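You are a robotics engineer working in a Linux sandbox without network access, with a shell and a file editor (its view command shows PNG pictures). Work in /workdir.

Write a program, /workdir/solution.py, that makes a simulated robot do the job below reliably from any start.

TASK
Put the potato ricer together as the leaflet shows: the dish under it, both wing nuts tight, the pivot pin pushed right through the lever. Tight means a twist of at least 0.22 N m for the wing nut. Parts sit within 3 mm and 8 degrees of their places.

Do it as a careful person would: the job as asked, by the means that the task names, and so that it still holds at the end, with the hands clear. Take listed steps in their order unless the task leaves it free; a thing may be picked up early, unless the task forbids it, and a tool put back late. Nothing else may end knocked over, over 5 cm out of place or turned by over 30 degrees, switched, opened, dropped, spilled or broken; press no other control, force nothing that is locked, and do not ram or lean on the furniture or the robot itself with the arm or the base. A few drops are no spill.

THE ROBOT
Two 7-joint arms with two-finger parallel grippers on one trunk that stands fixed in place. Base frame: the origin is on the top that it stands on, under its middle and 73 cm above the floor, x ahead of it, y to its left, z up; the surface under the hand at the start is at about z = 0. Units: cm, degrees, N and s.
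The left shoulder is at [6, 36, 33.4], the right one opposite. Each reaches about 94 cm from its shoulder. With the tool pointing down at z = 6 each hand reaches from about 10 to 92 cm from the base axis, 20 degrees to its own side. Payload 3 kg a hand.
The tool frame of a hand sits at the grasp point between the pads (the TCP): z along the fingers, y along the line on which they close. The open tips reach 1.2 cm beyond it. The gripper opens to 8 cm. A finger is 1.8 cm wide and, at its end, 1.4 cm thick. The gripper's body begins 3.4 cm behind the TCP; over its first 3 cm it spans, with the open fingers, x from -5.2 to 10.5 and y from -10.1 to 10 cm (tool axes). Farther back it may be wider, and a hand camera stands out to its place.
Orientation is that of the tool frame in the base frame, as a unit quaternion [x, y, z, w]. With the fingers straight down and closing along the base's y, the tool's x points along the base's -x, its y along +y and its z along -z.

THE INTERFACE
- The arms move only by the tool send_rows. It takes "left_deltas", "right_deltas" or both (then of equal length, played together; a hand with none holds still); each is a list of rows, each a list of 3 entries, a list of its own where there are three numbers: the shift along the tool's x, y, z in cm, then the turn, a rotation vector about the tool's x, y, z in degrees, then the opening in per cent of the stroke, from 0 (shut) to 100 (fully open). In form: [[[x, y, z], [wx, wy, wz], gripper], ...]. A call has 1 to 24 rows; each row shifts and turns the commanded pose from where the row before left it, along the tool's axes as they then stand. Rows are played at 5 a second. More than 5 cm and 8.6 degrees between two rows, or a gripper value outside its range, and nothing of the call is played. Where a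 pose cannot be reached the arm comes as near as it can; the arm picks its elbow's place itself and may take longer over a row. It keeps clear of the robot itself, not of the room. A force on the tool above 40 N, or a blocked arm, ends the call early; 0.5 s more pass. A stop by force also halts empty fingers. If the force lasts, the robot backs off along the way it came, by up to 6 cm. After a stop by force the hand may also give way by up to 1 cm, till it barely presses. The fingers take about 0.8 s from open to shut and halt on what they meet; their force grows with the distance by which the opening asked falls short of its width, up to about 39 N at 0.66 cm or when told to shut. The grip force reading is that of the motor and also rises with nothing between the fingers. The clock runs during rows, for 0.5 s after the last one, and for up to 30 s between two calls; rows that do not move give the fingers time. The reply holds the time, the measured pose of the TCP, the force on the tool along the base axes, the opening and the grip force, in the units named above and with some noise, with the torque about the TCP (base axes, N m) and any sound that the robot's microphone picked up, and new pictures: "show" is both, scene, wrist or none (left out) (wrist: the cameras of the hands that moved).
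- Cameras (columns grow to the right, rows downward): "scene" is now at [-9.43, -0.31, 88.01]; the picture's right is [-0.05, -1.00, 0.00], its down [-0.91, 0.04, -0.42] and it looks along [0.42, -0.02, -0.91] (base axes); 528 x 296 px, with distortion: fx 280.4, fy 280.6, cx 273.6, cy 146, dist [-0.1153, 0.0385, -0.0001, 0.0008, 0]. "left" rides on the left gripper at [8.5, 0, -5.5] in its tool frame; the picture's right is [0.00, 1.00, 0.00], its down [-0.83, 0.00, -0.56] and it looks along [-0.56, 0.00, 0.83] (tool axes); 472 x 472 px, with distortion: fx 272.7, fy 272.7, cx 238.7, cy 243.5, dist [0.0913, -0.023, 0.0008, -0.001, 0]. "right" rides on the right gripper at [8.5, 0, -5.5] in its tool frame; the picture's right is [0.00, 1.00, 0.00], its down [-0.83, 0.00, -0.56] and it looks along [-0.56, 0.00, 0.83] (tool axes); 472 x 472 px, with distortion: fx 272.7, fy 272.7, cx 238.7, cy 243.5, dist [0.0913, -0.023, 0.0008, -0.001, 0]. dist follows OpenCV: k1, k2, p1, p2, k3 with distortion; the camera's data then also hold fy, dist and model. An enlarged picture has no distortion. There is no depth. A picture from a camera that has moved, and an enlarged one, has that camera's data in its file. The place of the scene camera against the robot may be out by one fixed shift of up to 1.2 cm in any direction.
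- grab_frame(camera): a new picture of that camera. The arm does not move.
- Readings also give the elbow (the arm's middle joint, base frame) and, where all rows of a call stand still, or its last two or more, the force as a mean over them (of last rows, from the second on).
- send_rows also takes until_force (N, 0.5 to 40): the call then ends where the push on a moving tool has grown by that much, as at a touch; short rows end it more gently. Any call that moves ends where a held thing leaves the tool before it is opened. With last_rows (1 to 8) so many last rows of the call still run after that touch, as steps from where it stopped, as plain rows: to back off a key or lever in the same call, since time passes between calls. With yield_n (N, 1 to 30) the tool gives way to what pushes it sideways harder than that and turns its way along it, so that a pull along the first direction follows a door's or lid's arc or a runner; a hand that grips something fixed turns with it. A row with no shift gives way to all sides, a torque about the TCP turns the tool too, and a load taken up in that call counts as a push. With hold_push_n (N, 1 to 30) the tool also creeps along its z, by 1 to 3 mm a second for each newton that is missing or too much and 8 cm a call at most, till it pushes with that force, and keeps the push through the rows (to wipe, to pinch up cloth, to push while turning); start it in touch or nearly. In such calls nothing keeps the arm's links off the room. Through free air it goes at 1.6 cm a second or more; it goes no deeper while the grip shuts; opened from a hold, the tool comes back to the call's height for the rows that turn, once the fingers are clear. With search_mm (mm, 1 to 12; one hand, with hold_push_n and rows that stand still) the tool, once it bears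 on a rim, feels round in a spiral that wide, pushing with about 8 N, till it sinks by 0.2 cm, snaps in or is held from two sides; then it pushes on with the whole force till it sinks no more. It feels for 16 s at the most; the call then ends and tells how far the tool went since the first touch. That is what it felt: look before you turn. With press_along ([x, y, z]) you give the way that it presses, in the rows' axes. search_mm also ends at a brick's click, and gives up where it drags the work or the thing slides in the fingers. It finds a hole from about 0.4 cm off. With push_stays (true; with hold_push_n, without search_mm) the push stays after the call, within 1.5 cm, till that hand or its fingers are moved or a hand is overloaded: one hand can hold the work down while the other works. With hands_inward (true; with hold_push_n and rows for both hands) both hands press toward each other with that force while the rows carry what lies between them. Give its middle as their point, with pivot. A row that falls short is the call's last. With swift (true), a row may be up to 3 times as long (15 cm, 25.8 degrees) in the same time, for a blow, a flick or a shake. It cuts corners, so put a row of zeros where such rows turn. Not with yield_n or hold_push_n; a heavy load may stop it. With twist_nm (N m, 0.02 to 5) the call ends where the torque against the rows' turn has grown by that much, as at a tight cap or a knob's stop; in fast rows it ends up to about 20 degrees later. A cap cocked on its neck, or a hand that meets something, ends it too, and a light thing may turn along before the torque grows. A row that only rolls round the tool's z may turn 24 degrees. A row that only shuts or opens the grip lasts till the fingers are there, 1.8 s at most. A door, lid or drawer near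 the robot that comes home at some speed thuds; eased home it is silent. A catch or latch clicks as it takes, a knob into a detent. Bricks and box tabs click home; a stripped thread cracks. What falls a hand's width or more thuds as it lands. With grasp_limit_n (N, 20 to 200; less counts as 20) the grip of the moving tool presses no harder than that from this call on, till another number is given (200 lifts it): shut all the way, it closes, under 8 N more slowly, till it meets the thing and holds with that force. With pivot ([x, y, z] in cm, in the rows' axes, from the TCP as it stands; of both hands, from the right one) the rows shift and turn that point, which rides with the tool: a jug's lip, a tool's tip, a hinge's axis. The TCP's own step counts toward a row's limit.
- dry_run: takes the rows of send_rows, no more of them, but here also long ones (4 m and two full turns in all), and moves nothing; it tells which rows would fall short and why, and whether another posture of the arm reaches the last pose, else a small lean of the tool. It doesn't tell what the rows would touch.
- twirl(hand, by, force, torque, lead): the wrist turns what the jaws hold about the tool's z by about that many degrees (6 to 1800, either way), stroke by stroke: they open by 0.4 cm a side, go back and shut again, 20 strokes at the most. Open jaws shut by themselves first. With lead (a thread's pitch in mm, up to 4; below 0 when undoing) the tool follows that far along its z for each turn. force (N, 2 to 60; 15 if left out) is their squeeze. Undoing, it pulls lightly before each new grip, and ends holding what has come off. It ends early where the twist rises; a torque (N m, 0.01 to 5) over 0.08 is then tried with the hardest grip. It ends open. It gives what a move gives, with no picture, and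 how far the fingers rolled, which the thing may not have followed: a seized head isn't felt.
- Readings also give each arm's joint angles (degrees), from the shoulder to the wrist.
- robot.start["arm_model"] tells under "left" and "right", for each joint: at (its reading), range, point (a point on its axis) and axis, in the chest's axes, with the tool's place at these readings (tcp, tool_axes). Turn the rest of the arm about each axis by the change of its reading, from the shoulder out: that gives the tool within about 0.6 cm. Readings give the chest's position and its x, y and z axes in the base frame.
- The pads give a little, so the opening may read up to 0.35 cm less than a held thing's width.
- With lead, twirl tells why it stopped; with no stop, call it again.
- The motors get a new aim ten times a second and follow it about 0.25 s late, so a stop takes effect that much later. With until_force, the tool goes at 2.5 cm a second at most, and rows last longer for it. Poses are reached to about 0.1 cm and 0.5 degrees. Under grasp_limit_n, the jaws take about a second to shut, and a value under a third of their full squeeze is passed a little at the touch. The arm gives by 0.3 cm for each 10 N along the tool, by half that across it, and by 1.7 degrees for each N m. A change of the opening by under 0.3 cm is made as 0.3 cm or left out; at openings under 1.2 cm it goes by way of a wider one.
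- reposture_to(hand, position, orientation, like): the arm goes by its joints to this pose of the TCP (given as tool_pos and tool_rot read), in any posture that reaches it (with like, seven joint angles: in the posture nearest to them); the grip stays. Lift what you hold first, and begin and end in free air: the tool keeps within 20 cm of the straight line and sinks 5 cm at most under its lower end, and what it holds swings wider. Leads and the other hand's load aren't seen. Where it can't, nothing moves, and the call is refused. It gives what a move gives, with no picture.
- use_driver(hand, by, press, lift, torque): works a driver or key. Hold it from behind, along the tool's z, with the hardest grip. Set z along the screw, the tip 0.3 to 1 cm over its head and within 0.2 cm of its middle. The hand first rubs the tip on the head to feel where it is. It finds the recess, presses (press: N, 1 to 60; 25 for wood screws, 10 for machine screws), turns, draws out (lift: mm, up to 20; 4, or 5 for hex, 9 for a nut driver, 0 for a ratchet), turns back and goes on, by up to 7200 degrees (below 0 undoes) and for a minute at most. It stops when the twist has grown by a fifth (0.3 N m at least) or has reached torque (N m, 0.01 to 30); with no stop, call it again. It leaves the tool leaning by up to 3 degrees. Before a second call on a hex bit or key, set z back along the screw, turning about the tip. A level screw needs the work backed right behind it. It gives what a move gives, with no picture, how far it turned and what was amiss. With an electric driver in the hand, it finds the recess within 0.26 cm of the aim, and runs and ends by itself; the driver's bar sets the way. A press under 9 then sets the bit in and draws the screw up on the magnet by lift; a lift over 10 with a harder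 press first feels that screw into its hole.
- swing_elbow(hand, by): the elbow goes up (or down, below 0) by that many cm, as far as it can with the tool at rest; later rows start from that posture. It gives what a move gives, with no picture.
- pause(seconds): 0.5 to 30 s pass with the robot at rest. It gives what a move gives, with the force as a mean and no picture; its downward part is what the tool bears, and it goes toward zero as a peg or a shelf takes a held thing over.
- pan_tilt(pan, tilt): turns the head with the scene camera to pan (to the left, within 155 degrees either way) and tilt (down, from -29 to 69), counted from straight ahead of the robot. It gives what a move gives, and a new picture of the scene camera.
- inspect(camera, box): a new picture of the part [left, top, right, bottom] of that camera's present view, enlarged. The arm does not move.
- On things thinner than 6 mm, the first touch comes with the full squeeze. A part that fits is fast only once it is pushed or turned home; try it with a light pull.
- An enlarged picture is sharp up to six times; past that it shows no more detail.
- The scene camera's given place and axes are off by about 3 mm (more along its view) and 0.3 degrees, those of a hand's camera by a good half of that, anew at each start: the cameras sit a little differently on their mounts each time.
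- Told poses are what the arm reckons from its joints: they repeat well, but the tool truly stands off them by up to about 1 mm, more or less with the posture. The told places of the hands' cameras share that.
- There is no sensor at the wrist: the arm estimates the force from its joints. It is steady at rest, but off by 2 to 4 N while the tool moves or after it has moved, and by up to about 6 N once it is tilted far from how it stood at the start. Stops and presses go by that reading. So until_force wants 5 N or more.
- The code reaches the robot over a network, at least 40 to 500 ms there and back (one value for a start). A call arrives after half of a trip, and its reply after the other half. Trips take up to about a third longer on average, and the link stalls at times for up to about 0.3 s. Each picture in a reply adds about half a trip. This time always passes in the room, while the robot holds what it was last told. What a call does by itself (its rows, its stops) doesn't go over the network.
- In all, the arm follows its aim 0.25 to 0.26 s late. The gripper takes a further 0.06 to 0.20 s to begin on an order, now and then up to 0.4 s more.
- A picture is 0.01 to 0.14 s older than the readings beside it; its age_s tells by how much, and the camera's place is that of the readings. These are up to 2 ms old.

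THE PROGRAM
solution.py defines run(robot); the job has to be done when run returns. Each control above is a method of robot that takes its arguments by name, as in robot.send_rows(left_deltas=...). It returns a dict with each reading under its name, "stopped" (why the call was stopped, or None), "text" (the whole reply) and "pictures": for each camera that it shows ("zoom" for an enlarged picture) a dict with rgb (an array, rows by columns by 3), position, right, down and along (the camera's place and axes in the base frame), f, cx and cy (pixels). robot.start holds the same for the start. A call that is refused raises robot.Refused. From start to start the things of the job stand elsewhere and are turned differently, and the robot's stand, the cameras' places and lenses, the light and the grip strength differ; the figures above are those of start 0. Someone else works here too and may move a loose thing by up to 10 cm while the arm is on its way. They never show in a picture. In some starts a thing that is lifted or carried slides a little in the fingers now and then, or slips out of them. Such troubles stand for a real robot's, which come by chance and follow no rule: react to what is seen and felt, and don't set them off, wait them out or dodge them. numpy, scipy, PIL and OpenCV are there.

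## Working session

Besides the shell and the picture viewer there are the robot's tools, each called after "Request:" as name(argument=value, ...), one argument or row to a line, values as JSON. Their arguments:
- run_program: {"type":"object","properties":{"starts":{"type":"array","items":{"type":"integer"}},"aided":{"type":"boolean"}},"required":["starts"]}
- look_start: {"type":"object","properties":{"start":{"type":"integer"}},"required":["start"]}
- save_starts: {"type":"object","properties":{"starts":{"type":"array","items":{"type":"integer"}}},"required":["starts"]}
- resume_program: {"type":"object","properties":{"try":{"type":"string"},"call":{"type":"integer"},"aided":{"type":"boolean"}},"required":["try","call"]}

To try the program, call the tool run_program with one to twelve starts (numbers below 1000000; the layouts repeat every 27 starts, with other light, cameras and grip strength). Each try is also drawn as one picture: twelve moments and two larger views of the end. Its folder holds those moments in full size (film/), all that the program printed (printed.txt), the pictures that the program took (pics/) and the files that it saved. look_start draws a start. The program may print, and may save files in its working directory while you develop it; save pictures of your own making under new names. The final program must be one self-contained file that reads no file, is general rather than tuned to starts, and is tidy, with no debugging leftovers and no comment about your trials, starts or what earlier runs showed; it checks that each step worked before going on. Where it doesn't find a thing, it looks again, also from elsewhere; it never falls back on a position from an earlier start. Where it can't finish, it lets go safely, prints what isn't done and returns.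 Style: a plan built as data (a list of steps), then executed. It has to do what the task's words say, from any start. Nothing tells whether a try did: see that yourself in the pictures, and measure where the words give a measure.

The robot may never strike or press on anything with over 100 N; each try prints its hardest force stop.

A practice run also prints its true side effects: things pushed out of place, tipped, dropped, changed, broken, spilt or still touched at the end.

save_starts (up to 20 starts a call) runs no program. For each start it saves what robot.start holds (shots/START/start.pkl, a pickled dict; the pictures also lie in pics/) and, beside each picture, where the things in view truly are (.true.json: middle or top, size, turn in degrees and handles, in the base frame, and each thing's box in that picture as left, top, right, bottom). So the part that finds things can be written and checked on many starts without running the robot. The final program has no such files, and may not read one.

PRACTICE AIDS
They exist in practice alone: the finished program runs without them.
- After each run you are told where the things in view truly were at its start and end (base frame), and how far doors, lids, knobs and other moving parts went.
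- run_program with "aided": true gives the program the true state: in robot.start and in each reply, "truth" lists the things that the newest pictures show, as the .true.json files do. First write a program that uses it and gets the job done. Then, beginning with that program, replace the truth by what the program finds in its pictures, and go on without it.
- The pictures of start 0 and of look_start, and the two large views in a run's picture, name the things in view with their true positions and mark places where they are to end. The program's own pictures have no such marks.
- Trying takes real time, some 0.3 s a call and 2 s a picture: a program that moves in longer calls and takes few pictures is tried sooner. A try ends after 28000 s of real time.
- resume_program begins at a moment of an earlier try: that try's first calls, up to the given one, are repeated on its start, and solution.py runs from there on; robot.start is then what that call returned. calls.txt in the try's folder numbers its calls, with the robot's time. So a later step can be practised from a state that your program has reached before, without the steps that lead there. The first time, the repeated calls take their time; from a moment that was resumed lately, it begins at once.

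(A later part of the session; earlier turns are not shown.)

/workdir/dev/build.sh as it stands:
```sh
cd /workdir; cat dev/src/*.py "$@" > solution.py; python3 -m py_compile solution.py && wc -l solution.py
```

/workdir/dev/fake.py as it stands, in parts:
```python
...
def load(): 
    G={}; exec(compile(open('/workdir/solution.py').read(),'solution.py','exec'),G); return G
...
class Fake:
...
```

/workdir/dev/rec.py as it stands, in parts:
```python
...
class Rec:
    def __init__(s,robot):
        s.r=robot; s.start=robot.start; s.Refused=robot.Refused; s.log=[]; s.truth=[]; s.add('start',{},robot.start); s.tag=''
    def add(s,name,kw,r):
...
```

```bash
cd /workdir; sed -i "s/s.r=robot; s.start=robot.start;/s.tag=''; s.r=robot; s.start=robot.start;/" dev/rec.py; bash dev/build.sh dev/rec.py dev/d1.py; cd tmp; time python3 - <<'E' | grep -v '^look [lr]\|^[a-z]* \[' | head -80
import sys; sys.path.insert(0,'/workdir/dev')
from fake import *
G=load()
for n in (3,4,7,11,12,22): print('====',n); G['run'](Fake(G,n))
E
```

```text
790 solution.py
==== 3
tiles 4 4 9.021100725375552
lookout left (np.float64(3.0121744289822896), [array([ -6.12, -27.76, -29.48, 139.26,  -4.52,  95.35,  66.  ])], 270, 30, 20)
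lookout right (np.float64(3.0121744289822887), [array([ -6.12, -27.76, -29.48, 139.26,  -4.52,  95.35,  66.  ])], 90, 30, 20)
no look spacer left
==== 4
tiles 3 4 9.56812921527138
lookout left (np.float64(3.0121744289822896), [array([ -6.12, -27.76, -29.48, 139.26,  -4.52,  95.35,  66.  ])], 270, 30, 20)
lookout right (np.float64(3.0121744289822887), [array([ -6.12, -27.76, -29.48, 139.26,  -4.52,  95.35,  66.  ])], 90, 30, 20)
no look dish left
==== 7
tiles 4 4 8.638892118088927
lookout left (np.float64(3.0121744289822896), [array([ -6.12, -27.76, -29.48, 139.26,  -4.52,  95.35,  66.  ])], 270, 30, 20)
lookout right (np.float64(3.0121744289822887), [array([ -6.12, -27.76, -29.48, 139.26,  -4.52,  95.35,  66.  ])], 90, 30, 20)
TROUBLE dish no free way for the right arm
==== 11
tiles 4 4 10.258432742315211
lookout left (np.float64(3.0121744289822896), [array([ -6.12, -27.76, -29.48, 139.26,  -4.52,  95.35,  66.  ])], 270, 30, 20)
lookout right (np.float64(3.0121744289822887), [array([ -6.12, -27.76, -29.48, 139.26,  -4.52,  95.35,  66.  ])], 90, 30, 20)
no look dish right
==== 12
tiles 3 4 8.82584337041046
lookout left (np.float64(3.0121744289822896), [array([ -6.12, -27.76, -29.48, 139.26,  -4.52,  95.35,  66.  ])], 270, 30, 20)
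lookout right (np.float64(3.0121744289822887), [array([ -6.12, -27.76, -29.48, 139.26,  -4.52,  95.35,  66.  ])], 90, 30, 20)
==== 22
tiles 3 3 9.564695780563014
lookout left (np.float64(3.0121744289822896), [array([ -6.12, -27.76, -29.48, 139.26,  -4.52,  95.35,  66.  ])], 270, 30, 20)
lookout right (np.float64(3.0121744289822887), [array([ -6.12, -27.76, -29.48, 139.26,  -4.52,  95.35,  66.  ])], 90, 30, 20)
no look spacer left
TROUBLE nut no free way for the right arm
no look barrel right
TROUBLE nut no free way for the right arm
real	0m23.375s
user	0m23.116s
sys	0m0.404s
```

Request:
run_program(
  starts=[27,30,31,34,35,38,39,41],
  aided=true,
)

```text
start 27: the program ran to its end; ended at 69 s after 66 calls; force stops 0; side effects: none; picture: runs/018_start27/film.png
truly, at the start (base frame, cm): ricer stand middle [26.8, -16.4, 9.2], turned -37.0 degrees; mash dish middle [15.9, -2.1, 2.2], turned -45.0 degrees; spacer tube middle [4.1, 7.5, 2.8], turned -63.0 degrees; spacer tube middle [13.2, 9.7, 2.8], turned -33.0 degrees; ricer cradle middle [24.3, 13.8, 0.5], turned -34.0 degrees; ricing sieve middle [34.8, 0.4, 1.0], turned -61.0 degrees; ricer barrel middle [45.5, -5.1, 3.0], turned -43.0 degrees; ricer plunger middle [55.5, -16.3, 5.5], turned -49.0 degrees; ricer bridge middle [42.5, -31.4, 2.4], turned -57.0 degrees; ricer lever middle [62.2, -38.8, 0.9], turned -66.0 degrees; pivot pin middle [51.5, -24.0, 1.0], turned -54.0 degrees; wing nut middle [5.0, 13.8, 1.0], turned -20.0 degrees; wing nut middle [63.8, -19.3, 1.0], turned -51.0 degrees; ricer leaflet middle [59.2, 4.9, 13.3], turned -44.0 degrees; green lid knob middle [64.4, -52.3, 1.7], turned -135.0 degrees; green name board middle [69.3, -65.7, 3.2], turned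 -45.0 degrees
truly, at the end (base frame, cm): ricer stand middle [26.8, -16.4, 9.2], turned -37.0 degrees; mash dish middle [15.9, -2.1, 2.2], turned -45.0 degrees; spacer tube middle [4.1, 7.5, 2.8], turned -63.0 degrees; spacer tube middle [13.2, 9.7, 2.8], turned -33.0 degrees; ricer cradle middle [24.3, 13.8, 0.5], turned -34.0 degrees; ricing sieve middle [34.8, 0.4, 1.0], turned -61.0 degrees; ricer barrel middle [45.5, -5.1, 3.0], turned -43.0 degrees; ricer plunger middle [55.5, -16.3, 5.5], turned -49.0 degrees; ricer bridge middle [42.5, -31.4, 2.4], turned -57.0 degrees; ricer lever middle [62.2, -38.8, 0.9], turned -66.0 degrees; pivot pin middle [51.5, -24.0, 1.0], turned -54.0 degrees; wing nut middle [5.0, 13.8, 1.0], turned -20.0 degrees; wing nut middle [63.8, -19.3, 1.0], turned -51.0 degrees
-33.] [-3.  0.  3. -0. -1.  0.  0.] 3.0
   #30 inspect  1.82 times; it has an f, cx and cy of its own
look right bridge 15.3 60 [  3.  -8.   4. 163.   1.  25. -54.] [-2. -0.  2.  0.  1. -0. -0.] 2.0
   #32 inspect  1.83 times; it has an f, cx and cy of its own
look right bridge 16.4 330 [  3.  -8.   4. 163.   1.  25.  36.] [ 0.  0. -0.  0. -0. -0. -0.] 3.1
   #34 inspect  4.76 times; it has an f, cx and cy of its own
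look right pin 1.1 330 [ 13.   8.   2. 143.  -0.  29.  45.] [-1.  0.  1. -0. -0.  0.  0.] 1.5
   #37 inspect  4.60 times; it has an f, cx and cy of its own
look right pin 3.2 60 [ 13.   8.   2. 143.  -0.  29. -45.] [-3.  0.  3. -0. -1.  0.  1.] 3.8
   #40 inspect  5.20 times; it has an f, cx and cy of its own
look right nut 1.5 60 [ 12.  25.   4. 116.  -3.  39. -42.] [ 0.  0. -0. -0.  0.  0. -0.] 2.8
   #43 inspect  5.32 times; it has an f, cx and cy of its own
look right nut 3.6 150 [  12.   25.    4.  116.   -3.   39. -132.] [-2.  0.  2. -0. -1.  0.  1.] 3.8
   #45 inspect  3.47 times; it has an f, cx and cy of its own
look right plunger 1.4 150 [   7.    8.   15.  130.   -3.   42. -126.] [-1. -0.  1.  0. -0. -0.  0.] 1.5
   #47 inspect  3.49 times; it has an f, cx and cy of its own
look right plunger 4.0 60 [  7.   8.  15. 130.  -3.  42. -36.] [ 0. -0. -0.  0. -0. -0. -0.] 3.1
   #49 inspect  3.05 times; it has an f, cx and cy of its own
look right barrel 1.9 90 [ 20.  10.  18. 137.  -6.  34. -48.] [-0.  0.  1. -0. -0.  0.  0.] 1.5
   #51 inspect  3.05 times; it has an f, cx and cy of its own
look right barrel 3.8 0 [ 33.   9.   5. 137.  -1.  33.  39.] [-1.  0.  1. -0. -0.  0.  0.] 3.0
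   #53 inspect  3.11 times; it has an f, cx and cy of its own
look right sieve 2.3 0 [ 39.   8.  12. 144.  -3.  28.  54.] [ 1. -0. -1.  0. -0.  0.  0.] 1.4
   #55 inspect  3.11 times; it has an f, cx and cy of its own
look right sieve 4.3 90 [ 39.   8.  12. 144.  -3.  28. -36.] [-3.  0.  3.  0. -1. -0.  1.] 3.0
no look spacer right
   #59 inspect  4.88 times; it has an f, cx and cy of its own
look right spacer 9.4 120 [ -5.  54.  85. 139. -68.  61.   6.] [ 0. -3. -1.  0.  2. -2. -1.] 5.2
TROUBLE spacer no free way for the right arm
   #62 inspect  1.95 times; it has an f, cx and cy of its own
look right cradle 4.5 90 [ 17.  26.  51. 130. -34.  38.   3.] [ 1. -0. -1. -0.  1.  0. -1.] 3.5
   #64 inspect  2.10 times; it has an f, cx and cy of its own
look right cradle 4.9 0 [ 55.  16.  14. 131.  -7.  33.  75.] [-1.  0.  1.  0.  0. -0. -0.] 2.6
no look nut right

start 30: the program ran to its end; ended at 106 s after 79 calls; force stops 0; side effects: none; picture: runs/018_start30/film.png
truly, at the start (base frame, cm): ricer stand middle [21.4, -32.8, 9.2], turned -74.0 degrees; mash dish middle [19.0, -14.8, 2.2], turned -86.0 degrees; spacer tube middle [2.4, -7.7, 2.8], turned -89.0 degrees; spacer tube middle [18.7, -4.8, 2.8], turned -96.0 degrees; ricer cradle middle [32.6, -10.8, 0.5], turned -88.0 degrees; ricing sieve middle [35.4, -26.2, 1.0], turned -91.0 degrees; ricer barrel middle [36.6, -37.0, 3.0], turned -101.0 degrees; ricer plunger middle [36.6, -48.0, 5.5], turned -88.0 degrees; ricer bridge middle [21.2, -55.2, 2.4], turned -80.0 degrees; ricer lever middle [23.1, -71.1, 0.9], turned -84.0 degrees; pivot pin middle [34.6, -57.8, 1.0], turned -58.0 degrees; wing nut middle [16.2, 9.2, 1.0], turned -70.0 degrees; wing nut middle [40.2, -61.9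, 1.0], turned -44.0 degrees; ricer leaflet middle [53.4, -33.8, 13.3], turned -87.0 degrees
truly, at the end (base frame, cm): ricer stand middle [21.4, -32.8, 9.2], turned -74.0 degrees; mash dish middle [19.0, -14.8, 2.2], turned -86.0 degrees; spacer tube middle [2.4, -7.7, 2.8], turned -89.0 degrees; spacer tube middle [18.7, -4.8, 2.8], turned -96.0 degrees; ricer cradle middle [32.6, -10.8, 0.5], turned -88.0 degrees; ricing sieve middle [35.4, -26.2, 1.0], turned -91.0 degrees; ricer barrel middle [36.6, -37.0, 3.0], turned -101.0 degrees; ricer plunger middle [36.6, -48.0, 5.5], turned -88.0 degrees; ricer bridge middle [21.2, -55.2, 2.4], turned -80.0 degrees; ricer lever middle [23.1, -71.1, 0.9], turned -84.0 degrees; pivot pin middle [34.6, -57.8, 1.0], turned -58.0 degrees; wing nut middle [16.2, 9.2, 1.0], turned -70.0 degrees; wing nut middle [40.2, -61.9, 1.0], turned -44.0 degrees
f, cx and cy of its own
look left cradle 3.0 270 [ 30.  19.  29. 129. -17.  35. -18.] [-0.  0.  0.  0. -0. -0.  0.] 2.4
   #46 inspect  1.74 times; it has an f, cx and cy of its own
look left cradle 5.0 0 [ 61.  17.  -1. 130.   1.  33.  60.] [-2. -0.  2. -0. -1.  0.  0.] 3.2
no look spacer left
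   #49 inspect  4.85 times; it has an f, cx and cy of its own
look left spacer 8.6 300 [-19.  31.  86. 148. -50.  42.  48.] [ 0. -2. -0.  0.  2. -1. -1.] 5.3
   #51 inspect  4.88 times; it has an f, cx and cy of its own
look left spacer 9.0 210 [-20.  49.  87. 146. -65.  56. -33.] [-0. -2. -0.  0.  1. -2. -1.] 3.1
   #55 inspect  1.53 times; it has an f, cx and cy of its own
look right lever 11.2 0 [ 18. -47. -92. 152. -68.  52. -18.] [ 0.  3.  0.  0.  2. -2. -1.] 3.2
   #57 inspect  1.40 times; it has an f, cx and cy of its own
look right lever 11.2 270 [ 18. -47. -92. 152. -68.  52.  72.] [ 0.  4.  0.  0.  3. -3. -1.] 3.2
   #59 inspect  5.09 times; it has an f, cx and cy of its own
look right nut 5.6 240 [-15.   3. -22. 151.   3.  26.  81.] [ 8.  0. -8. -0.  1.  0. -0.] 3.2
   #61 inspect  5.20 times; it has an f, cx and cy of its own
look right nut 6.0 330 [-15.   3. -22. 151.   3.  26.  -9.] [ 3.  0. -3.  0.  1. -0. -0.] 3.3
   #63 inspect  4.83 times; it has an f, cx and cy of its own
look right pin 16.0 330 [ 38. -47. -88. 157. -69.  52.  39.] [-1.  3.  0.  0.  2. -3. -1.] 3.1
   #66 inspect  4.60 times; it has an f, cx and cy of its own
look right pin 16.0 60 [ 38. -47. -88. 157. -69.  52. -51.] [-0.  3.  0.  0.  1. -2. -1.] 4.1
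no look bridge right
   #68 inspect  3.49 times; it has an f, cx and cy of its own
look right plunger 19.4 60 [ 39. -57. -68. 162. -59.  64. -39.] [-1.  3.  1.  0.  2. -2. -1.] 1.9
   #70 inspect  3.49 times; it has an f, cx and cy of its own
look right plunger 21.3 150 [  39.  -57.  -68.  162.  -59.   64. -129.] [-1.  2.  1.  0.  1. -2. -1.] 3.3
   #71 REFUSED reposture_to it found no way there; nothing moved
TROUBLE barrel reposture_to was refused: it found no way there; nothing moved
   #72 REFUSED reposture_to it found no way there; nothing moved
TROUBLE barrel reposture_to was refused: it found no way there; nothing moved
   #75 inspect  5.20 times; it has an f, cx and cy of its own
look right nut 9.6 120 [ -4.  40.  77. 140. -58.  47.  -3.] [ 0. -2. -1.  0.  1. -1. -1.] 6.8
   #77 inspect  5.06 times; it has an f, cx and cy of its own
look right nut 9.6 210 [ -4.  40.  77. 140. -58.  47. -93.] [ 0. -1. -0.  0.  1. -1. -1.] 3.3

start 31: the program ran to its end; ended at 108 s after 85 calls; force stops 0; side effects: none; picture: runs/018_start31/film.png
truly, at the start (base frame, cm): ricer stand middle [27.4, 33.1, 9.2], turned -86.0 degrees; mash dish middle [26.4, 52.0, 2.2], turned -96.0 degrees; spacer tube middle [27.1, 67.9, 2.8], turned -72.0 degrees; spacer tube middle [17.9, 61.8, 2.8], turned -83.0 degrees; ricer cradle middle [41.1, 55.5, 0.5], turned -98.0 degrees; ricing sieve middle [41.0, 39.7, 1.0], turned -66.0 degrees; ricer barrel middle [43.0, 27.6, 3.0], turned -96.0 degrees; ricer plunger middle [39.1, 14.0, 5.5], turned -64.0 degrees; ricer bridge middle [19.6, 11.9, 2.4], turned -82.0 degrees; ricer lever middle [17.9, -3.7, 0.9], turned -87.0 degrees; pivot pin middle [31.1, 12.4, 1.0], turned -125.0 degrees; wing nut middle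 [32.9, 69.7, 1.0], turned -105.0 degrees; wing nut middle [32.7, -1.5, 1.0], turned -42.0 degrees; ricer leaflet middle [58.6, 34.5, 13.3], turned -90.0 degrees; green lid knob middle [23.5, -17.5, 1.7], turned 180.0 degrees
truly, at the end (base frame, cm): ricer stand middle [27.4, 33.1, 9.2], turned -86.0 degrees; mash dish middle [26.4, 52.0, 2.2], turned -96.0 degrees; spacer tube middle [27.1, 67.9, 2.8], turned -72.0 degrees; spacer tube middle [17.9, 61.8, 2.8], turned -83.0 degrees; ricer cradle middle [41.1, 55.5, 0.5], turned -98.0 degrees; ricing sieve middle [41.0, 39.7, 1.0], turned -66.0 degrees; ricer barrel middle [43.0, 27.6, 3.0], turned -96.0 degrees; ricer plunger middle [39.1, 14.0, 5.5], turned -64.0 degrees; ricer bridge middle [19.6, 11.9, 2.4], turned -82.0 degrees; ricer lever middle [17.9, -3.7, 0.9], turned -87.0 degrees; pivot pin middle [31.1, 12.4, 1.0], turned -125.0 degrees; wing nut middle [32.9, 69.7, 1.0], turned -105.0 degrees; wing nut middle [32.7, -1.5, 1.0], turned -42.0 degrees
.  -8.  -0. 165.  -0.  23. -96.] [ 1.  0. -1. -0.  0.  0. -0.] 1.7
   #49 inspect  2.98 times; it has an f, cx and cy of its own
look left sieve 18.9 150 [  68.  -52.  -88.  158.  -72.   56. -168.] [-0.  2.  0.  0.  1. -2. -1.] 3.6
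no look dish left
   #51 inspect  1.73 times; it has an f, cx and cy of its own
look left cradle 9.1 180 [  55.  -51.  -93.  150.  -70.   56. -162.] [ 0.  2. -0.  0.  1. -1. -1.] 1.8
   #53 inspect  1.82 times; it has an f, cx and cy of its own
look left cradle 10.9 270 [  26.   -1.  -55.  156.   -3.   25. -117.] [-0.  0.  0. -0.  0.  0.  0.] 2.8
no look spacer left
   #55 inspect  4.88 times; it has an f, cx and cy of its own
look left spacer 11.7 210 [  21.  -46.  -87.  154.  -65.   53. -162.] [-0.  1.  0.  0.  1. -1. -0.] 2.7
   #57 inspect  4.85 times; it has an f, cx and cy of its own
look left spacer 11.7 300 [ 21. -46. -87. 154. -65.  53. -72.] [-0.  2.  0.  0.  2. -2. -1.] 3.2
   #59 inspect  5.15 times; it has an f, cx and cy of its own
look left nut 5.8 330 [-24.   4. -27. 151.   4.  26. -84.] [ 1. -0. -1. -0. -0.  0. -0.] 2.9
   #61 inspect  5.20 times; it has an f, cx and cy of its own
look left nut 6.2 60 [ -3.   5. -48. 151.   8.  26.   3.] [-6. -1.  5.  0. -2. -0.  1.] 3.2
   #66 inspect  1.79 times; it has an f, cx and cy of its own
look right bridge 6.9 30 [ 10.  23.  62. 136. -35.  37.  69.] [ 2. -1. -2.  0.  2. -1. -1.] 5.2
   #68 inspect  1.78 times; it has an f, cx and cy of its own
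look right bridge 6.9 120 [ 10.  23.  62. 136. -35.  37. -21.] [-0.  0.  0. -0.  0.  0.  0.] 3.3
   #70 inspect  5.50 times; it has an f, cx and cy of its own
look right pin 3.6 90 [ 15.  26.  47. 127. -31.  39.  -6.] [-0.  0.  0. -0. -0.  0.  0.] 1.6
   #73 inspect  5.09 times; it has an f, cx and cy of its own
look right pin 4.9 0 [ 62.  18.   1. 129.  -1.  34.  63.] [ 1.  0. -1.  0.  0.  0.  0.] 3.8
   #75 inspect  3.73 times; it has an f, cx and cy of its own
look right plunger 2.4 0 [ 55.  18.   2. 115.  -1.  47.  57.] [-0. -0.  0.  0. -0.  0.  0.] 1.6
   #77 inspect  3.73 times; it has an f, cx and cy of its own
look right plunger 5.1 90 [ 55.  18.   2. 115.  -1.  47. -33.] [-2. -0.  2. -0. -1.  0.  1.] 3.3
   #80 inspect  1.32 times; it has an f, cx and cy of its own
look right stand 4.1 90 [ 62.  38.  14.  80. -10.  63. -12.] [-0.  0.  0. -0. -1.  0.  0.] 3.9
   #83 inspect  1.27 times; it has an f, cx and cy of its own
look right stand 5.2 180 [  62.   38.   14.   80.  -10.   63. -102.] [-2.  1.  3. -1. -2.  1.  1.] 4.2

start 34: the program ran to its end; ended at 150 s after 96 calls; force stops 0; side effects: none; picture: runs/018_start34/film.png
truly, at the start (base frame, cm): ricer stand middle [23.7, -15.9, 9.2], turned -93.0 degrees; mash dish middle [17.0, 2.1, 2.2], turned -79.0 degrees; spacer tube middle [22.1, 11.1, 2.8], turned -106.0 degrees; spacer tube middle [30.3, 13.9, 2.8], turned -76.0 degrees; ricer cradle middle [41.2, 8.2, 0.5], turned -83.0 degrees; ricing sieve middle [38.6, -9.0, 1.0], turned -99.0 degrees; ricer barrel middle [40.4, -22.7, 3.0], turned -99.0 degrees; ricer plunger middle [42.1, -32.5, 5.5], turned -102.0 degrees; ricer bridge middle [24.9, -36.2, 2.4], turned -87.0 degrees; ricer lever middle [34.3, -55.9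, 0.9], turned -58.0 degrees; pivot pin middle [39.1, -43.2, 1.0], turned -121.0 degrees; wing nut middle [34.8, 23.7, 1.0], turned -79.0 degrees; wing nut middle [49.2, -44.1, 1.0], turned -97.0 degrees; ricer leaflet middle [59.6, -6.9, 13.3], turned -89.0 degrees; green lid knob middle [23.5, -67.5, 1.7], turned -180.0 degrees; short vented board middle [33.5, -80.5, 3.2], turned -90.0 degrees
truly, at the end (base frame, cm): ricer stand middle [23.7, -15.9, 9.2], turned -93.0 degrees; mash dish middle [17.0, 2.1, 2.2], turned -79.0 degrees; spacer tube middle [22.1, 11.1, 2.8], turned -106.0 degrees; spacer tube middle [30.3, 13.9, 2.8], turned -76.0 degrees; ricer cradle middle [41.2, 8.2, 0.5], turned -83.0 degrees; ricing sieve middle [38.6, -9.0, 1.0], turned -99.0 degrees; ricer barrel middle [40.4, -22.7, 3.0], turned -99.0 degrees; ricer plunger middle [42.1, -32.5, 5.5], turned -102.0 degrees; ricer bridge middle [24.9, -36.2, 2.4], turned -87.0 degrees; ricer lever middle [34.3, -55.9, 0.9], turned -58.0 degrees; pivot pin middle [39.1, -43.2, 1.0], turned -121.0 degrees; wing nut middle [34.8, 23.7, 1.0], turned -79.0 degrees; wing nut middle [49.2, -44.1, 1.0], turned -97.0 degrees
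ok right pin 22.0 60 [ 59. -54. -86. 161. -73.  57. -24.] [-0.  3.  1.  0.  2. -3. -1.] 3.8
   #61 inspect  4.53 times; it has an f, cx and cy of its own
look right pin 22.0 150 [  59.  -54.  -86.  161.  -73.   57. -114.] [-0.  2.  0.  0.  1. -2. -1.] 3.6
   #64 inspect  3.49 times; it has an f, cx and cy of its own
look right plunger 13.5 150 [  73.  -53.  -73.  156.  -59.   63. -102.] [-1.  3.  1.  0.  2. -2. -1.] 3.6
   #66 inspect  3.47 times; it has an f, cx and cy of its own
look right plunger 15.2 60 [  7. -19.  -1. 161.  -1.  38. -54.] [ 0. -0. -1.  0. -0. -0.  0.] 3.6
   #68 inspect  2.86 times; it has an f, cx and cy of its own
look right barrel 13.9 60 [ 21.  -9.   1. 162.   0.  28. -39.] [-0.  0.  0.  0. -0. -0.  0.] 2.0
   #70 inspect  2.85 times; it has an f, cx and cy of its own
look right barrel 15.9 150 [  21.   -9.    1.  162.    0.   28. -129.] [ 1.  0. -1.  0.  0.  0. -0.] 3.7
   #75 inspect  2.36 times; it has an f, cx and cy of its own
look right dish 10.9 180 [-23.  49.  88. 151. -68.  54. -60.] [-0. -1. -0.  0.  0. -1. -0.] 12.5
   #78 inspect  2.31 times; it has an f, cx and cy of its own
look right dish 10.9 300 [ -23.   49.   88.  151.  -68.   54. -180.] [-0. -0. -0.  0.  0. -0. -0.] 5.6
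   #80 inspect  2.04 times; it has an f, cx and cy of its own
look right cradle 4.2 240 [   3.   31.   49.  122.  -35.   42. -165.] [-0.  0.  0. -0. -0.  0.  0.] 2.8
   #82 inspect  1.98 times; it has an f, cx and cy of its own
look right cradle 4.6 150 [ 45.  20.   6. 124.  -4.  36. -96.] [-2.  0.  2. -0. -1.  0.  1.] 3.2
   #84 inspect  5.38 times; it has an f, cx and cy of its own
look right spacer 3.9 180 [ 32.  12.  38. 138. -14.  33. -99.] [-0. -0.  0.  0. -0. -0.  0.] 2.6
   #86 inspect  5.32 times; it has an f, cx and cy of its own
look right spacer 5.7 90 [ 32.  12.  38. 138. -14.  33.  -9.] [ 1. -0. -1.  0.  1. -0. -0.] 3.7
   #88 inspect  5.38 times; it has an f, cx and cy of its own
look right spacer 3.0 90 [ 42.  19.  22. 126. -11.  37. -18.] [ 0. -0. -0.  0.  1. -0. -1.] 2.1
   #90 inspect  5.38 times; it has an f, cx and cy of its own
look right spacer 4.7 0 [ 58.  17.   6. 126.  -3.  37.  66.] [-1.  0.  1.  0. -0.  0.  0.] 3.7
   #92 inspect  5.57 times; it has an f, cx and cy of its own
look right nut 3.1 0 [ 61.  34.   4. 101.  -3.  45.  66.] [-1.  0.  1. -0. -1.  0.  0.] 2.3
   #94 inspect  5.77 times; it has an f, cx and cy of its own
look right nut 5.3 90 [ 61.  34.   4. 101.  -3.  45. -24.] [-2.  0.  2. -0. -2.  0.  1.] 3.9

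start 35: the program ran to its end; ended at 109 s after 81 calls; force stops 0; side effects: none; picture: runs/018_start35/film.png
truly, at the start (base frame, cm): ricer stand middle [24.2, 34.1, 9.2], turned -76.0 degrees; ricer cradle middle [35.8, 57.3, 0.5], turned -81.0 degrees; ricing sieve middle [40.2, 41.1, 1.0], turned -88.0 degrees; ricer barrel middle [40.4, 28.6, 3.0], turned -113.0 degrees; ricer plunger middle [38.1, 18.2, 5.5], turned -83.0 degrees; ricer bridge middle [18.5, 10.1, 2.4], turned -78.0 degrees; ricer lever middle [41.9, -2.0, 0.9], turned -97.0 degrees; pivot pin middle [48.2, 13.0, 1.0], turned -96.0 degrees; wing nut middle [32.7, 69.9, 1.0], turned -97.0 degrees; wing nut middle [53.9, 9.2, 1.0], turned -89.0 degrees; ricer leaflet middle [57.3, 38.7, 13.3], turned -90.0 degrees; green lid knob middle [23.5, -17.5, 1.7], turned 180.0 degrees; short vented board middle [45.5, -30.5, 3.2], turned -90.0 degrees; short vented board middle [41.5, -30.5, 3.2], turned -90.0 degrees; short vented board middle [37.5, -30.5, 3.2], turned -90.0 degrees
truly, at the end (base frame, cm): ricer stand middle [24.2, 34.1, 9.2], turned -76.0 degrees; mash dish middle [20.7, 52.2, 2.2], turned -91.0 degrees; ricer cradle middle [35.8, 57.3, 0.5], turned -81.0 degrees; ricing sieve middle [40.2, 41.1, 1.0], turned -88.0 degrees; ricer barrel middle [40.4, 28.6, 3.0], turned -113.0 degrees; ricer plunger middle [38.1, 18.2, 5.5], turned -83.0 degrees; ricer bridge middle [18.5, 10.1, 2.4], turned -78.0 degrees; ricer lever middle [41.9, -2.0, 0.9], turned -97.0 degrees; pivot pin middle [48.2, 13.0, 1.0], turned -96.0 degrees; wing nut middle [32.7, 69.9, 1.0], turned -97.0 degrees; wing nut middle [53.9, 9.2, 1.0], turned -89.0 degrees
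0. -1.  0.  1.] 4.4
   #47 inspect  3.03 times; it has an f, cx and cy of its own
look left barrel 18.5 0 [ 12. -12.   0. 165.   0.  27.  12.] [-1.  0.  1.  0.  1. -0. -1.] 2.1
   #49 inspect  3.05 times; it has an f, cx and cy of its own
look left barrel 19.8 270 [ 84. -58. -84. 158. -71.  62. -30.] [-0.  4.  1.  0.  2. -3. -1.] 3.7
   #51 inspect  2.99 times; it has an f, cx and cy of its own
look left sieve 18.2 300 [ 64. -50. -87. 160. -71.  54. -21.] [-0.  0.  0. -0.  1. -0. -0.] 2.0
   #53 inspect  2.99 times; it has an f, cx and cy of its own
look left sieve 20.2 210 [  64.  -50.  -87.  160.  -71.   54. -111.] [-0.  3.  0.  0.  1. -2. -1.] 3.5
no look dish left
   #55 inspect  2.08 times; it has an f, cx and cy of its own
look left cradle 13.3 240 [  42.  -51.  -89.  156.  -71.   55. -108.] [-0.  2. -0.  0.  2. -2. -1.] 2.1
   #57 inspect  2.01 times; it has an f, cx and cy of its own
look left cradle 15.7 330 [ 42. -51. -89. 156. -71.  55. -18.] [-0.  3.  0.  0.  2. -3. -1.] 3.5
no look spacer left
   #59 inspect  4.83 times; it has an f, cx and cy of its own
look left spacer 24.3 30 [ -2. -53. -80. 164. -69.  57.   9.] [-1.  3.  1.  0.  2. -3. -1.] 2.7
   #61 inspect  4.83 times; it has an f, cx and cy of its own
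look left spacer 25.0 300 [ -2. -53. -80. 164. -69.  57. -81.] [-0.  1.  0.  0.  1. -1. -0.] 3.4
   #63 inspect  5.77 times; it has an f, cx and cy of its own
look left nut 5.9 270 [ -28.    3.  -23.  151.    3.   26. -144.] [ 6.  0. -5. -0.  0.  0. -0.] 3.1
   #65 inspect  5.50 times; it has an f, cx and cy of its own
look left nut 5.9 0 [-28.   3. -23. 151.   3.  26. -54.] [-0.  0.  0. -0.  0.  0.  0.] 3.6
   #70 inspect  1.80 times; it has an f, cx and cy of its own
look right bridge 7.3 90 [  1.  27.  71. 139. -43.  39.  15.] [ 1. -1. -1.  0.  2. -1. -1.] 4.7
   #72 inspect  1.74 times; it has an f, cx and cy of its own
look right bridge 7.3 180 [  1.  27.  71. 139. -43.  39. -75.] [ 0. -0. -0. -0.  0. -0. -0.] 3.4
   #74 inspect  3.47 times; it has an f, cx and cy of its own
look right plunger 3.9 120 [ 27.  27.  35. 108. -20.  51. -48.] [ 0.  0.  0. -0. -0.  0.  0.] 2.4
   #76 inspect  3.49 times; it has an f, cx and cy of its own
look right plunger 4.5 210 [  58.   23.    2.  108.   -1.   49. -150.] [-3.  0.  3. -0. -2.  0.  1.] 3.7
   #79 inspect  1.30 times; it has an f, cx and cy of its own
look right stand 5.1 180 [ 64.  38.  15.  80. -11.  63. -99.] [-1.  0.  2. -0. -1.  0.  1.] 3.6
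TROUBLE stand no free way for the right arm

start 38: the program ran to its end; ended at 120 s after 90 calls; force stops 0; side effects: none; picture: runs/018_start38/film.png
truly, at the start (base frame, cm): ricer stand middle [30.4, 32.9, 9.2], turned -88.0 degrees; mash dish middle [15.7, 48.0, 2.2], turned -80.0 degrees; spacer tube middle [15.0, 66.3, 2.8], turned -86.0 degrees; spacer tube middle [28.7, 67.9, 2.8], turned -102.0 degrees; ricer cradle middle [39.3, 54.5, 0.5], turned -73.0 degrees; ricing sieve middle [43.0, 38.0, 1.0], turned -100.0 degrees; ricer barrel middle [42.6, 26.3, 3.0], turned -98.0 degrees; ricer plunger middle [40.5, 13.9, 5.5], turned -103.0 degrees; ricer bridge middle [14.6, 15.2, 2.4], turned -93.0 degrees; ricer lever middle [25.3, -3.3, 0.9], turned -121.0 degrees; pivot pin middle [30.3, 15.9, 1.0], turned -84.0 degrees; wing nut middle [16.2, 73.6, 1.0], turned -69.0 degrees; wing nut middle [48.0, 3.3, 1.0], turned -50.0 degrees; ricer leaflet middle [59.3, 30.6, 13.3], turned -89.0 degrees
truly, at the end (base frame, cm): ricer stand middle [30.4, 32.9, 9.2], turned -88.0 degrees; mash dish middle [15.7, 48.0, 2.2], turned -80.0 degrees; spacer tube middle [15.0, 66.3, 2.8], turned -86.0 degrees; spacer tube middle [28.7, 67.9, 2.8], turned -102.0 degrees; ricer cradle middle [39.3, 54.5, 0.5], turned -73.0 degrees; ricing sieve middle [43.0, 38.0, 1.0], turned -100.0 degrees; ricer barrel middle [42.6, 26.3, 3.0], turned -98.0 degrees; ricer plunger middle [40.5, 13.9, 5.5], turned -103.0 degrees; ricer bridge middle [14.6, 15.2, 2.4], turned -93.0 degrees; ricer lever middle [25.3, -3.3, 0.9], turned -121.0 degrees; pivot pin middle [30.3, 15.9, 1.0], turned -84.0 degrees; wing nut middle [16.2, 73.6, 1.0], turned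 -69.0 degrees; wing nut middle [48.0, 3.3, 1.0], turned -50.0 degrees
cy of its own
look left cradle 11.5 210 [ -12.   -4.  -18.  160.   -3.   24. -177.] [-1. -0.  1.  0.  1.  0. -1.] 1.9
   #54 inspect  1.75 times; it has an f, cx and cy of its own
look left cradle 14.3 300 [-12.  -4. -18. 160.  -3.  24. -87.] [-6.  0.  6. -0.  1.  0. -1.] 3.5
   #56 inspect  4.83 times; it has an f, cx and cy of its own
look left spacer 29.2 300 [ -9. -54. -80. 165. -70.  58. -87.] [-1.  3.  1.  0.  1. -3. -1.] 3.3
   #57 REFUSED reposture_to it found no way there; nothing moved
TROUBLE spacer reposture_to was refused: it found no way there; nothing moved
   #59 inspect  5.38 times; it has an f, cx and cy of its own
look left spacer 9.7 270 [ 26. -50. -88. 152. -67.  56. -99.] [-0.  2.  0.  0.  1. -2. -1.] 2.7
   #61 inspect  5.38 times; it has an f, cx and cy of its own
look left spacer 11.2 0 [ 26. -50. -88. 152. -67.  56.  -9.] [-0.  3.  0.  0.  2. -3. -1.] 3.5
   #63 inspect  5.70 times; it has an f, cx and cy of its own
look left nut 8.7 0 [  7. -53. -91. 152. -72.  57. -27.] [-0.  3. -0.  0.  2. -3. -1.] 1.9
   #65 inspect  5.99 times; it has an f, cx and cy of its own
look left nut 10.6 90 [  7. -53. -91. 152. -72.  57.  63.] [ 0. -2. -0. -0. -1.  2.  1.] 3.5
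   #69 inspect  3.49 times; it has an f, cx and cy of its own
look right plunger 5.0 60 [ 50.  19.   6. 114.  -2.  47.  -3.] [-2.  0.  2. -0. -1.  0.  0.] 4.7
   #71 inspect  3.46 times; it has an f, cx and cy of its own
look right plunger 5.0 330 [ 50.  19.   6. 114.  -2.  47.  87.] [ 2. -0. -2.  0.  1. -0. -0.] 3.4
   #74 inspect  1.79 times; it has an f, cx and cy of its own
look right bridge 7.7 90 [  7.  47.  75. 129. -60.  54.  30.] [ 1. -3. -1.  0.  2. -2. -2.] 4.2
   #76 inspect  1.71 times; it has an f, cx and cy of its own
look right bridge 10.2 180 [  7.  47.  75. 129. -60.  54. -60.] [ 1. -2. -1.  0.  2. -1. -1.] 3.5
   #79 inspect  4.78 times; it has an f, cx and cy of its own
look right pin 4.2 120 [ 20.  30.  46. 121. -33.  42. -33.] [-0.  0.  0. -0. -0.  0.  0.] 3.5
   #82 inspect  4.51 times; it has an f, cx and cy of its own
look right pin 5.0 210 [  62.   21.    3.  123.   -2.   36. -144.] [-0.  0.  0. -0.  0.  0. -0.] 4.9
   #85 inspect  1.31 times; it has an f, cx and cy of its own
look right stand 4.3 240 [  61.   39.   13.   78.   -9.   64. -165.] [-1.  0.  2.  0. -1. -0.  1.] 3.8
   #88 inspect  1.40 times; it has an f, cx and cy of its own
look right stand 5.1 150 [ 61.  39.  13.  78.  -9.  64. -75.] [ 0.  0. -0. -0.  0. -0. -0.] 4.5
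no look dish right

start 39: the program ran to its end; ended at 110 s after 88 calls; force stops 0; side effects: none; picture: runs/018_start39/film.png
truly, at the start (base frame, cm): ricer stand middle [23.0, 33.4, 9.2], turned -102.0 degrees; mash dish middle [16.2, 53.6, 2.2], turned -74.0 degrees; spacer tube middle [25.2, 58.0, 2.8], turned -81.0 degrees; spacer tube middle [21.3, 63.9, 2.8], turned -123.0 degrees; ricer cradle middle [37.5, 57.0, 0.5], turned -94.0 degrees; ricing sieve middle [40.9, 41.2, 1.0], turned -107.0 degrees; ricer barrel middle [41.9, 28.1, 3.0], turned -89.0 degrees; ricer plunger middle [36.4, 15.1, 5.5], turned -105.0 degrees; ricer bridge middle [17.0, 12.3, 2.4], turned -86.0 degrees; ricer lever middle [34.5, -1.5, 0.9], turned -100.0 degrees; pivot pin middle [43.9, 15.0, 1.0], turned -71.0 degrees; wing nut middle [17.5, 69.4, 1.0], turned -114.0 degrees; wing nut middle [45.5, 5.2, 1.0], turned -60.0 degrees; ricer leaflet middle [57.8, 31.1, 13.3], turned -91.0 degrees; short vented board middle [45.5, -30.5, 3.2], turned -90.0 degrees
truly, at the end (base frame, cm): ricer stand middle [23.0, 33.4, 9.2], turned -102.0 degrees; mash dish middle [16.2, 53.6, 2.2], turned -74.0 degrees; spacer tube middle [25.2, 58.0, 2.8], turned -81.0 degrees; spacer tube middle [21.3, 63.9, 2.8], turned -123.0 degrees; ricer cradle middle [37.5, 57.0, 0.5], turned -94.0 degrees; ricing sieve middle [40.9, 41.2, 1.0], turned -107.0 degrees; ricer barrel middle [41.9, 28.1, 3.0], turned -89.0 degrees; ricer plunger middle [36.4, 15.1, 5.5], turned -105.0 degrees; ricer bridge middle [17.0, 12.3, 2.4], turned -86.0 degrees; ricer lever middle [34.5, -1.5, 0.9], turned -100.0 degrees; pivot pin middle [43.9, 15.0, 1.0], turned -71.0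 degrees; wing nut middle [17.5, 69.4, 1.0], turned -114.0 degrees; wing nut middle [45.5, 5.2, 1.0], turned -60.0 degrees
 -10.   2. 162.   1.  28. -78.] [ 3.  0. -4. -0. -1. -0.  1.] 3.9
   #51 inspect  2.98 times; it has an f, cx and cy of its own
look left sieve 18.2 300 [  1.  -8. -10. 165.  -4.  23. -66.] [ 0. -0. -0.  0. -0. -0.  0.] 1.4
   #53 inspect  3.09 times; it has an f, cx and cy of its own
look left sieve 18.7 180 [  66.  -50.  -88.  158.  -71.   54. -141.] [-0.  2.  0.  0.  2. -2. -1.] 3.2
   #56 inspect  2.30 times; it has an f, cx and cy of its own
look left dish 40.8 240 [  51.   11. -120.  162. -157.  -26.  -30.] [-0. -0. -0.  0.  1.  0. -1.] 4.9
   #59 inspect  2.37 times; it has an f, cx and cy of its own
look left dish 42.5 90 [  51.   11. -120.  162. -157.  -26. -180.] [ 0. -0. -0. -0. -0. -0. -0.] 10.6
   #62 inspect  1.94 times; it has an f, cx and cy of its own
look left cradle 13.9 210 [  46.  -55.  -90.  154.  -73.   59. -135.] [-0.  2.  0.  0.  1. -2. -0.] 4.8
   #64 inspect  2.00 times; it has an f, cx and cy of its own
look left cradle 15.4 300 [ 46. -46. -90. 154. -67.  51. -48.] [-0.  2.  0.  0.  2. -2. -1.] 3.0
no look spacer left
   #66 inspect  4.83 times; it has an f, cx and cy of its own
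look left spacer 27.1 330 [  3. -53. -80. 165. -69.  57. -45.] [-0.  1.  0.  0.  1. -1. -1.] 2.3
   #68 inspect  4.88 times; it has an f, cx and cy of its own
look left spacer 28.6 240 [   3.  -53.  -80.  165.  -69.   57. -135.] [ 0. -2. -0. -0. -1.  2.  1.] 3.1
   #70 inspect  5.12 times; it has an f, cx and cy of its own
look left nut 14.1 240 [   3.  -49.  -87.  158.  -70.   53. -144.] [-0.  2.  0.  0.  1. -2. -1.] 1.3
   #72 inspect  5.03 times; it has an f, cx and cy of its own
look left nut 16.5 330 [  3. -49. -87. 158. -70.  53. -54.] [-0.  3.  0.  0.  2. -3. -1.] 3.1
   #76 inspect  1.91 times; it has an f, cx and cy of its own
look right bridge 8.1 60 [  2.  38.  74. 135. -54.  48.  54.] [ 1. -3. -1.  0.  3. -2. -1.] 4.7
   #78 inspect  1.90 times; it has an f, cx and cy of its own
look right bridge 8.1 150 [  2.  38.  74. 135. -54.  48. -36.] [ 1. -1. -1.  0.  1. -1. -1.] 3.1
   #81 inspect  3.49 times; it has an f, cx and cy of its own
look right plunger 3.8 120 [ 21.  22.  40. 116. -19.  48. -48.] [ 0.  0. -0. -0. -0.  0.  0.] 3.0
   #83 inspect  3.47 times; it has an f, cx and cy of its own
look right plunger 4.4 30 [ 57.  17.   3. 117.  -1.  46.  30.] [-1. -0.  1.  0. -0. -0.  0.] 2.8
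   #86 inspect  1.34 times; it has an f, cx and cy of its own
look right stand 6.6 120 [ 54.  39.  29.  83. -20.  63. -33.] [ 0. -0. -0. -0.  0.  0. -0.] 3.4

start 41: the program ran to its end; ended at 127 s after 83 calls; force stops 0; side effects: none; picture: runs/018_start41/film.png
truly, at the start (base frame, cm): ricer stand middle [29.1, 33.3, 9.2], turned -88.0 degrees; spacer tube middle [30.8, 58.4, 2.8], turned -61.0 degrees; ricer cradle middle [40.8, 58.7, 0.5], turned -77.0 degrees; ricing sieve middle [42.1, 40.8, 1.0], turned -82.0 degrees; ricer barrel middle [40.9, 24.7, 3.0], turned -99.0 degrees; ricer plunger middle [31.1, 13.5, 5.5], turned -79.0 degrees; ricer bridge middle [16.2, 11.3, 2.4], turned -66.0 degrees; ricer lever middle [32.5, -4.8, 0.9], turned -96.0 degrees; pivot pin middle [45.9, 13.2, 1.0], turned -82.0 degrees; wing nut middle [40.5, 13.3, 1.0], turned -85.0 degrees; ricer leaflet middle [59.8, 33.3, 13.3], turned -87.0 degrees
truly, at the end (base frame, cm): ricer stand middle [29.1, 33.3, 9.2], turned -88.0 degrees; mash dish middle [16.4, 53.7, 2.2], turned -87.0 degrees; spacer tube middle [30.8, 58.4, 2.8], turned -61.0 degrees; ricer cradle middle [40.8, 58.7, 0.5], turned -77.0 degrees; ricing sieve middle [42.1, 40.8, 1.0], turned -82.0 degrees; ricer barrel middle [40.9, 24.7, 3.0], turned -99.0 degrees; ricer plunger middle [31.1, 13.5, 5.5], turned -79.0 degrees; ricer bridge middle [16.2, 11.3, 2.4], turned -66.0 degrees; ricer lever middle [32.5, -4.8, 0.9], turned -96.0 degrees; pivot pin middle [45.9, 13.2, 1.0], turned -82.0 degrees; wing nut middle [40.5, 13.3, 1.0], turned -85.0 degrees
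6.1 0 [-84. -40.  88. 157.  63.  46. -51.] [ 0.  4. -0.  0. -3. -3.  2.] 2.8
   #47 inspect  3.11 times; it has an f, cx and cy of its own
look left sieve 17.2 270 [ -84.  -40.   88.  157.   63.   46. -141.] [ 1.  5. -1.  1. -3. -4.  2.] 4.9
no look dish left
   #50 inspect  4.88 times; it has an f, cx and cy of its own
look left spacer 23.5 300 [-111.  -57.   83.  162.   72.   61. -150.] [ 1.  5. -1.  0. -3. -5.  2.] 3.8
   #52 inspect  4.83 times; it has an f, cx and cy of its own
look left spacer 25.2 30 [-111.  -57.   83.  162.   72.   61.  -60.] [-0. -2.  0. -0.  1.  1. -0.] 3.8
   #54 inspect  1.76 times; it has an f, cx and cy of its own
look left cradle 7.7 0 [-37.   1.   4. 154.  -0.  25. -33.] [-1.  0.  1.  0.  0. -0. -0.] 4.0
   #56 inspect  1.84 times; it has an f, cx and cy of its own
look left cradle 7.7 270 [ -37.    1.    4.  154.   -0.   25. -123.] [-1.  0.  1. -0. -0.  0.  0.] 3.8
no look spacer left
   #58 inspect  5.84 times; it has an f, cx and cy of its own
look left nut 14.7 270 [  16.  -47.  -89.  156.  -68.   52. -105.] [-0.  2.  0.  0.  1. -2. -1.] 4.3
   #60 inspect  5.57 times; it has an f, cx and cy of its own
look left nut 15.2 0 [ 16. -47. -89. 156. -68.  52. -15.] [-0.  3.  0.  0.  2. -2. -1.] 3.8
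   #64 inspect  1.70 times; it has an f, cx and cy of its own
look right bridge 8.5 30 [ -1.  41.  77. 137. -57.  50.  87.] [ 0.  0.  0. -0. -0.  0.  0.] 5.5
   #66 inspect  1.72 times; it has an f, cx and cy of its own
look right bridge 8.5 120 [ -1.  41.  77. 137. -57.  50.  -3.] [ 1. -2. -1.  0.  2. -1. -1.] 3.9
   #69 inspect  5.77 times; it has an f, cx and cy of its own
look right nut 4.1 90 [ 16.  33.  41. 115. -31.  44. -15.] [-0.  0.  0. -0. -0.  1. -0.] 4.6
   #72 inspect  5.50 times; it has an f, cx and cy of its own
look right nut 4.3 0 [ 44.  26.  11. 116.  -7.  39.  60.] [-1.  0.  1. -0. -1.  0.  0.] 4.6
   #74 inspect  3.74 times; it has an f, cx and cy of its own
look right plunger 2.7 0 [ 49.  12.  14. 125.  -4.  44.  66.] [-2.  0.  2. -0. -1.  0.  0.] 2.1
   #76 inspect  3.74 times; it has an f, cx and cy of its own
look right plunger 5.1 90 [ 64.  11.  -1. 125.   0.  44. -27.] [-2.  0.  2. -0. -1.  0.  0.] 3.8
   #79 inspect  1.31 times; it has an f, cx and cy of its own
look right stand 4.5 60 [65. 39. 10. 78. -7. 64. 15.] [-1.  0.  1. -0. -1.  1.  1.] 4.2
   #81 inspect  1.40 times; it has an f, cx and cy of its own
look right stand 4.6 150 [ 59.  40.  18.  78. -13.  64. -72.] [-1.  0.  2. -0. -1.  0.  1.] 3.7
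```

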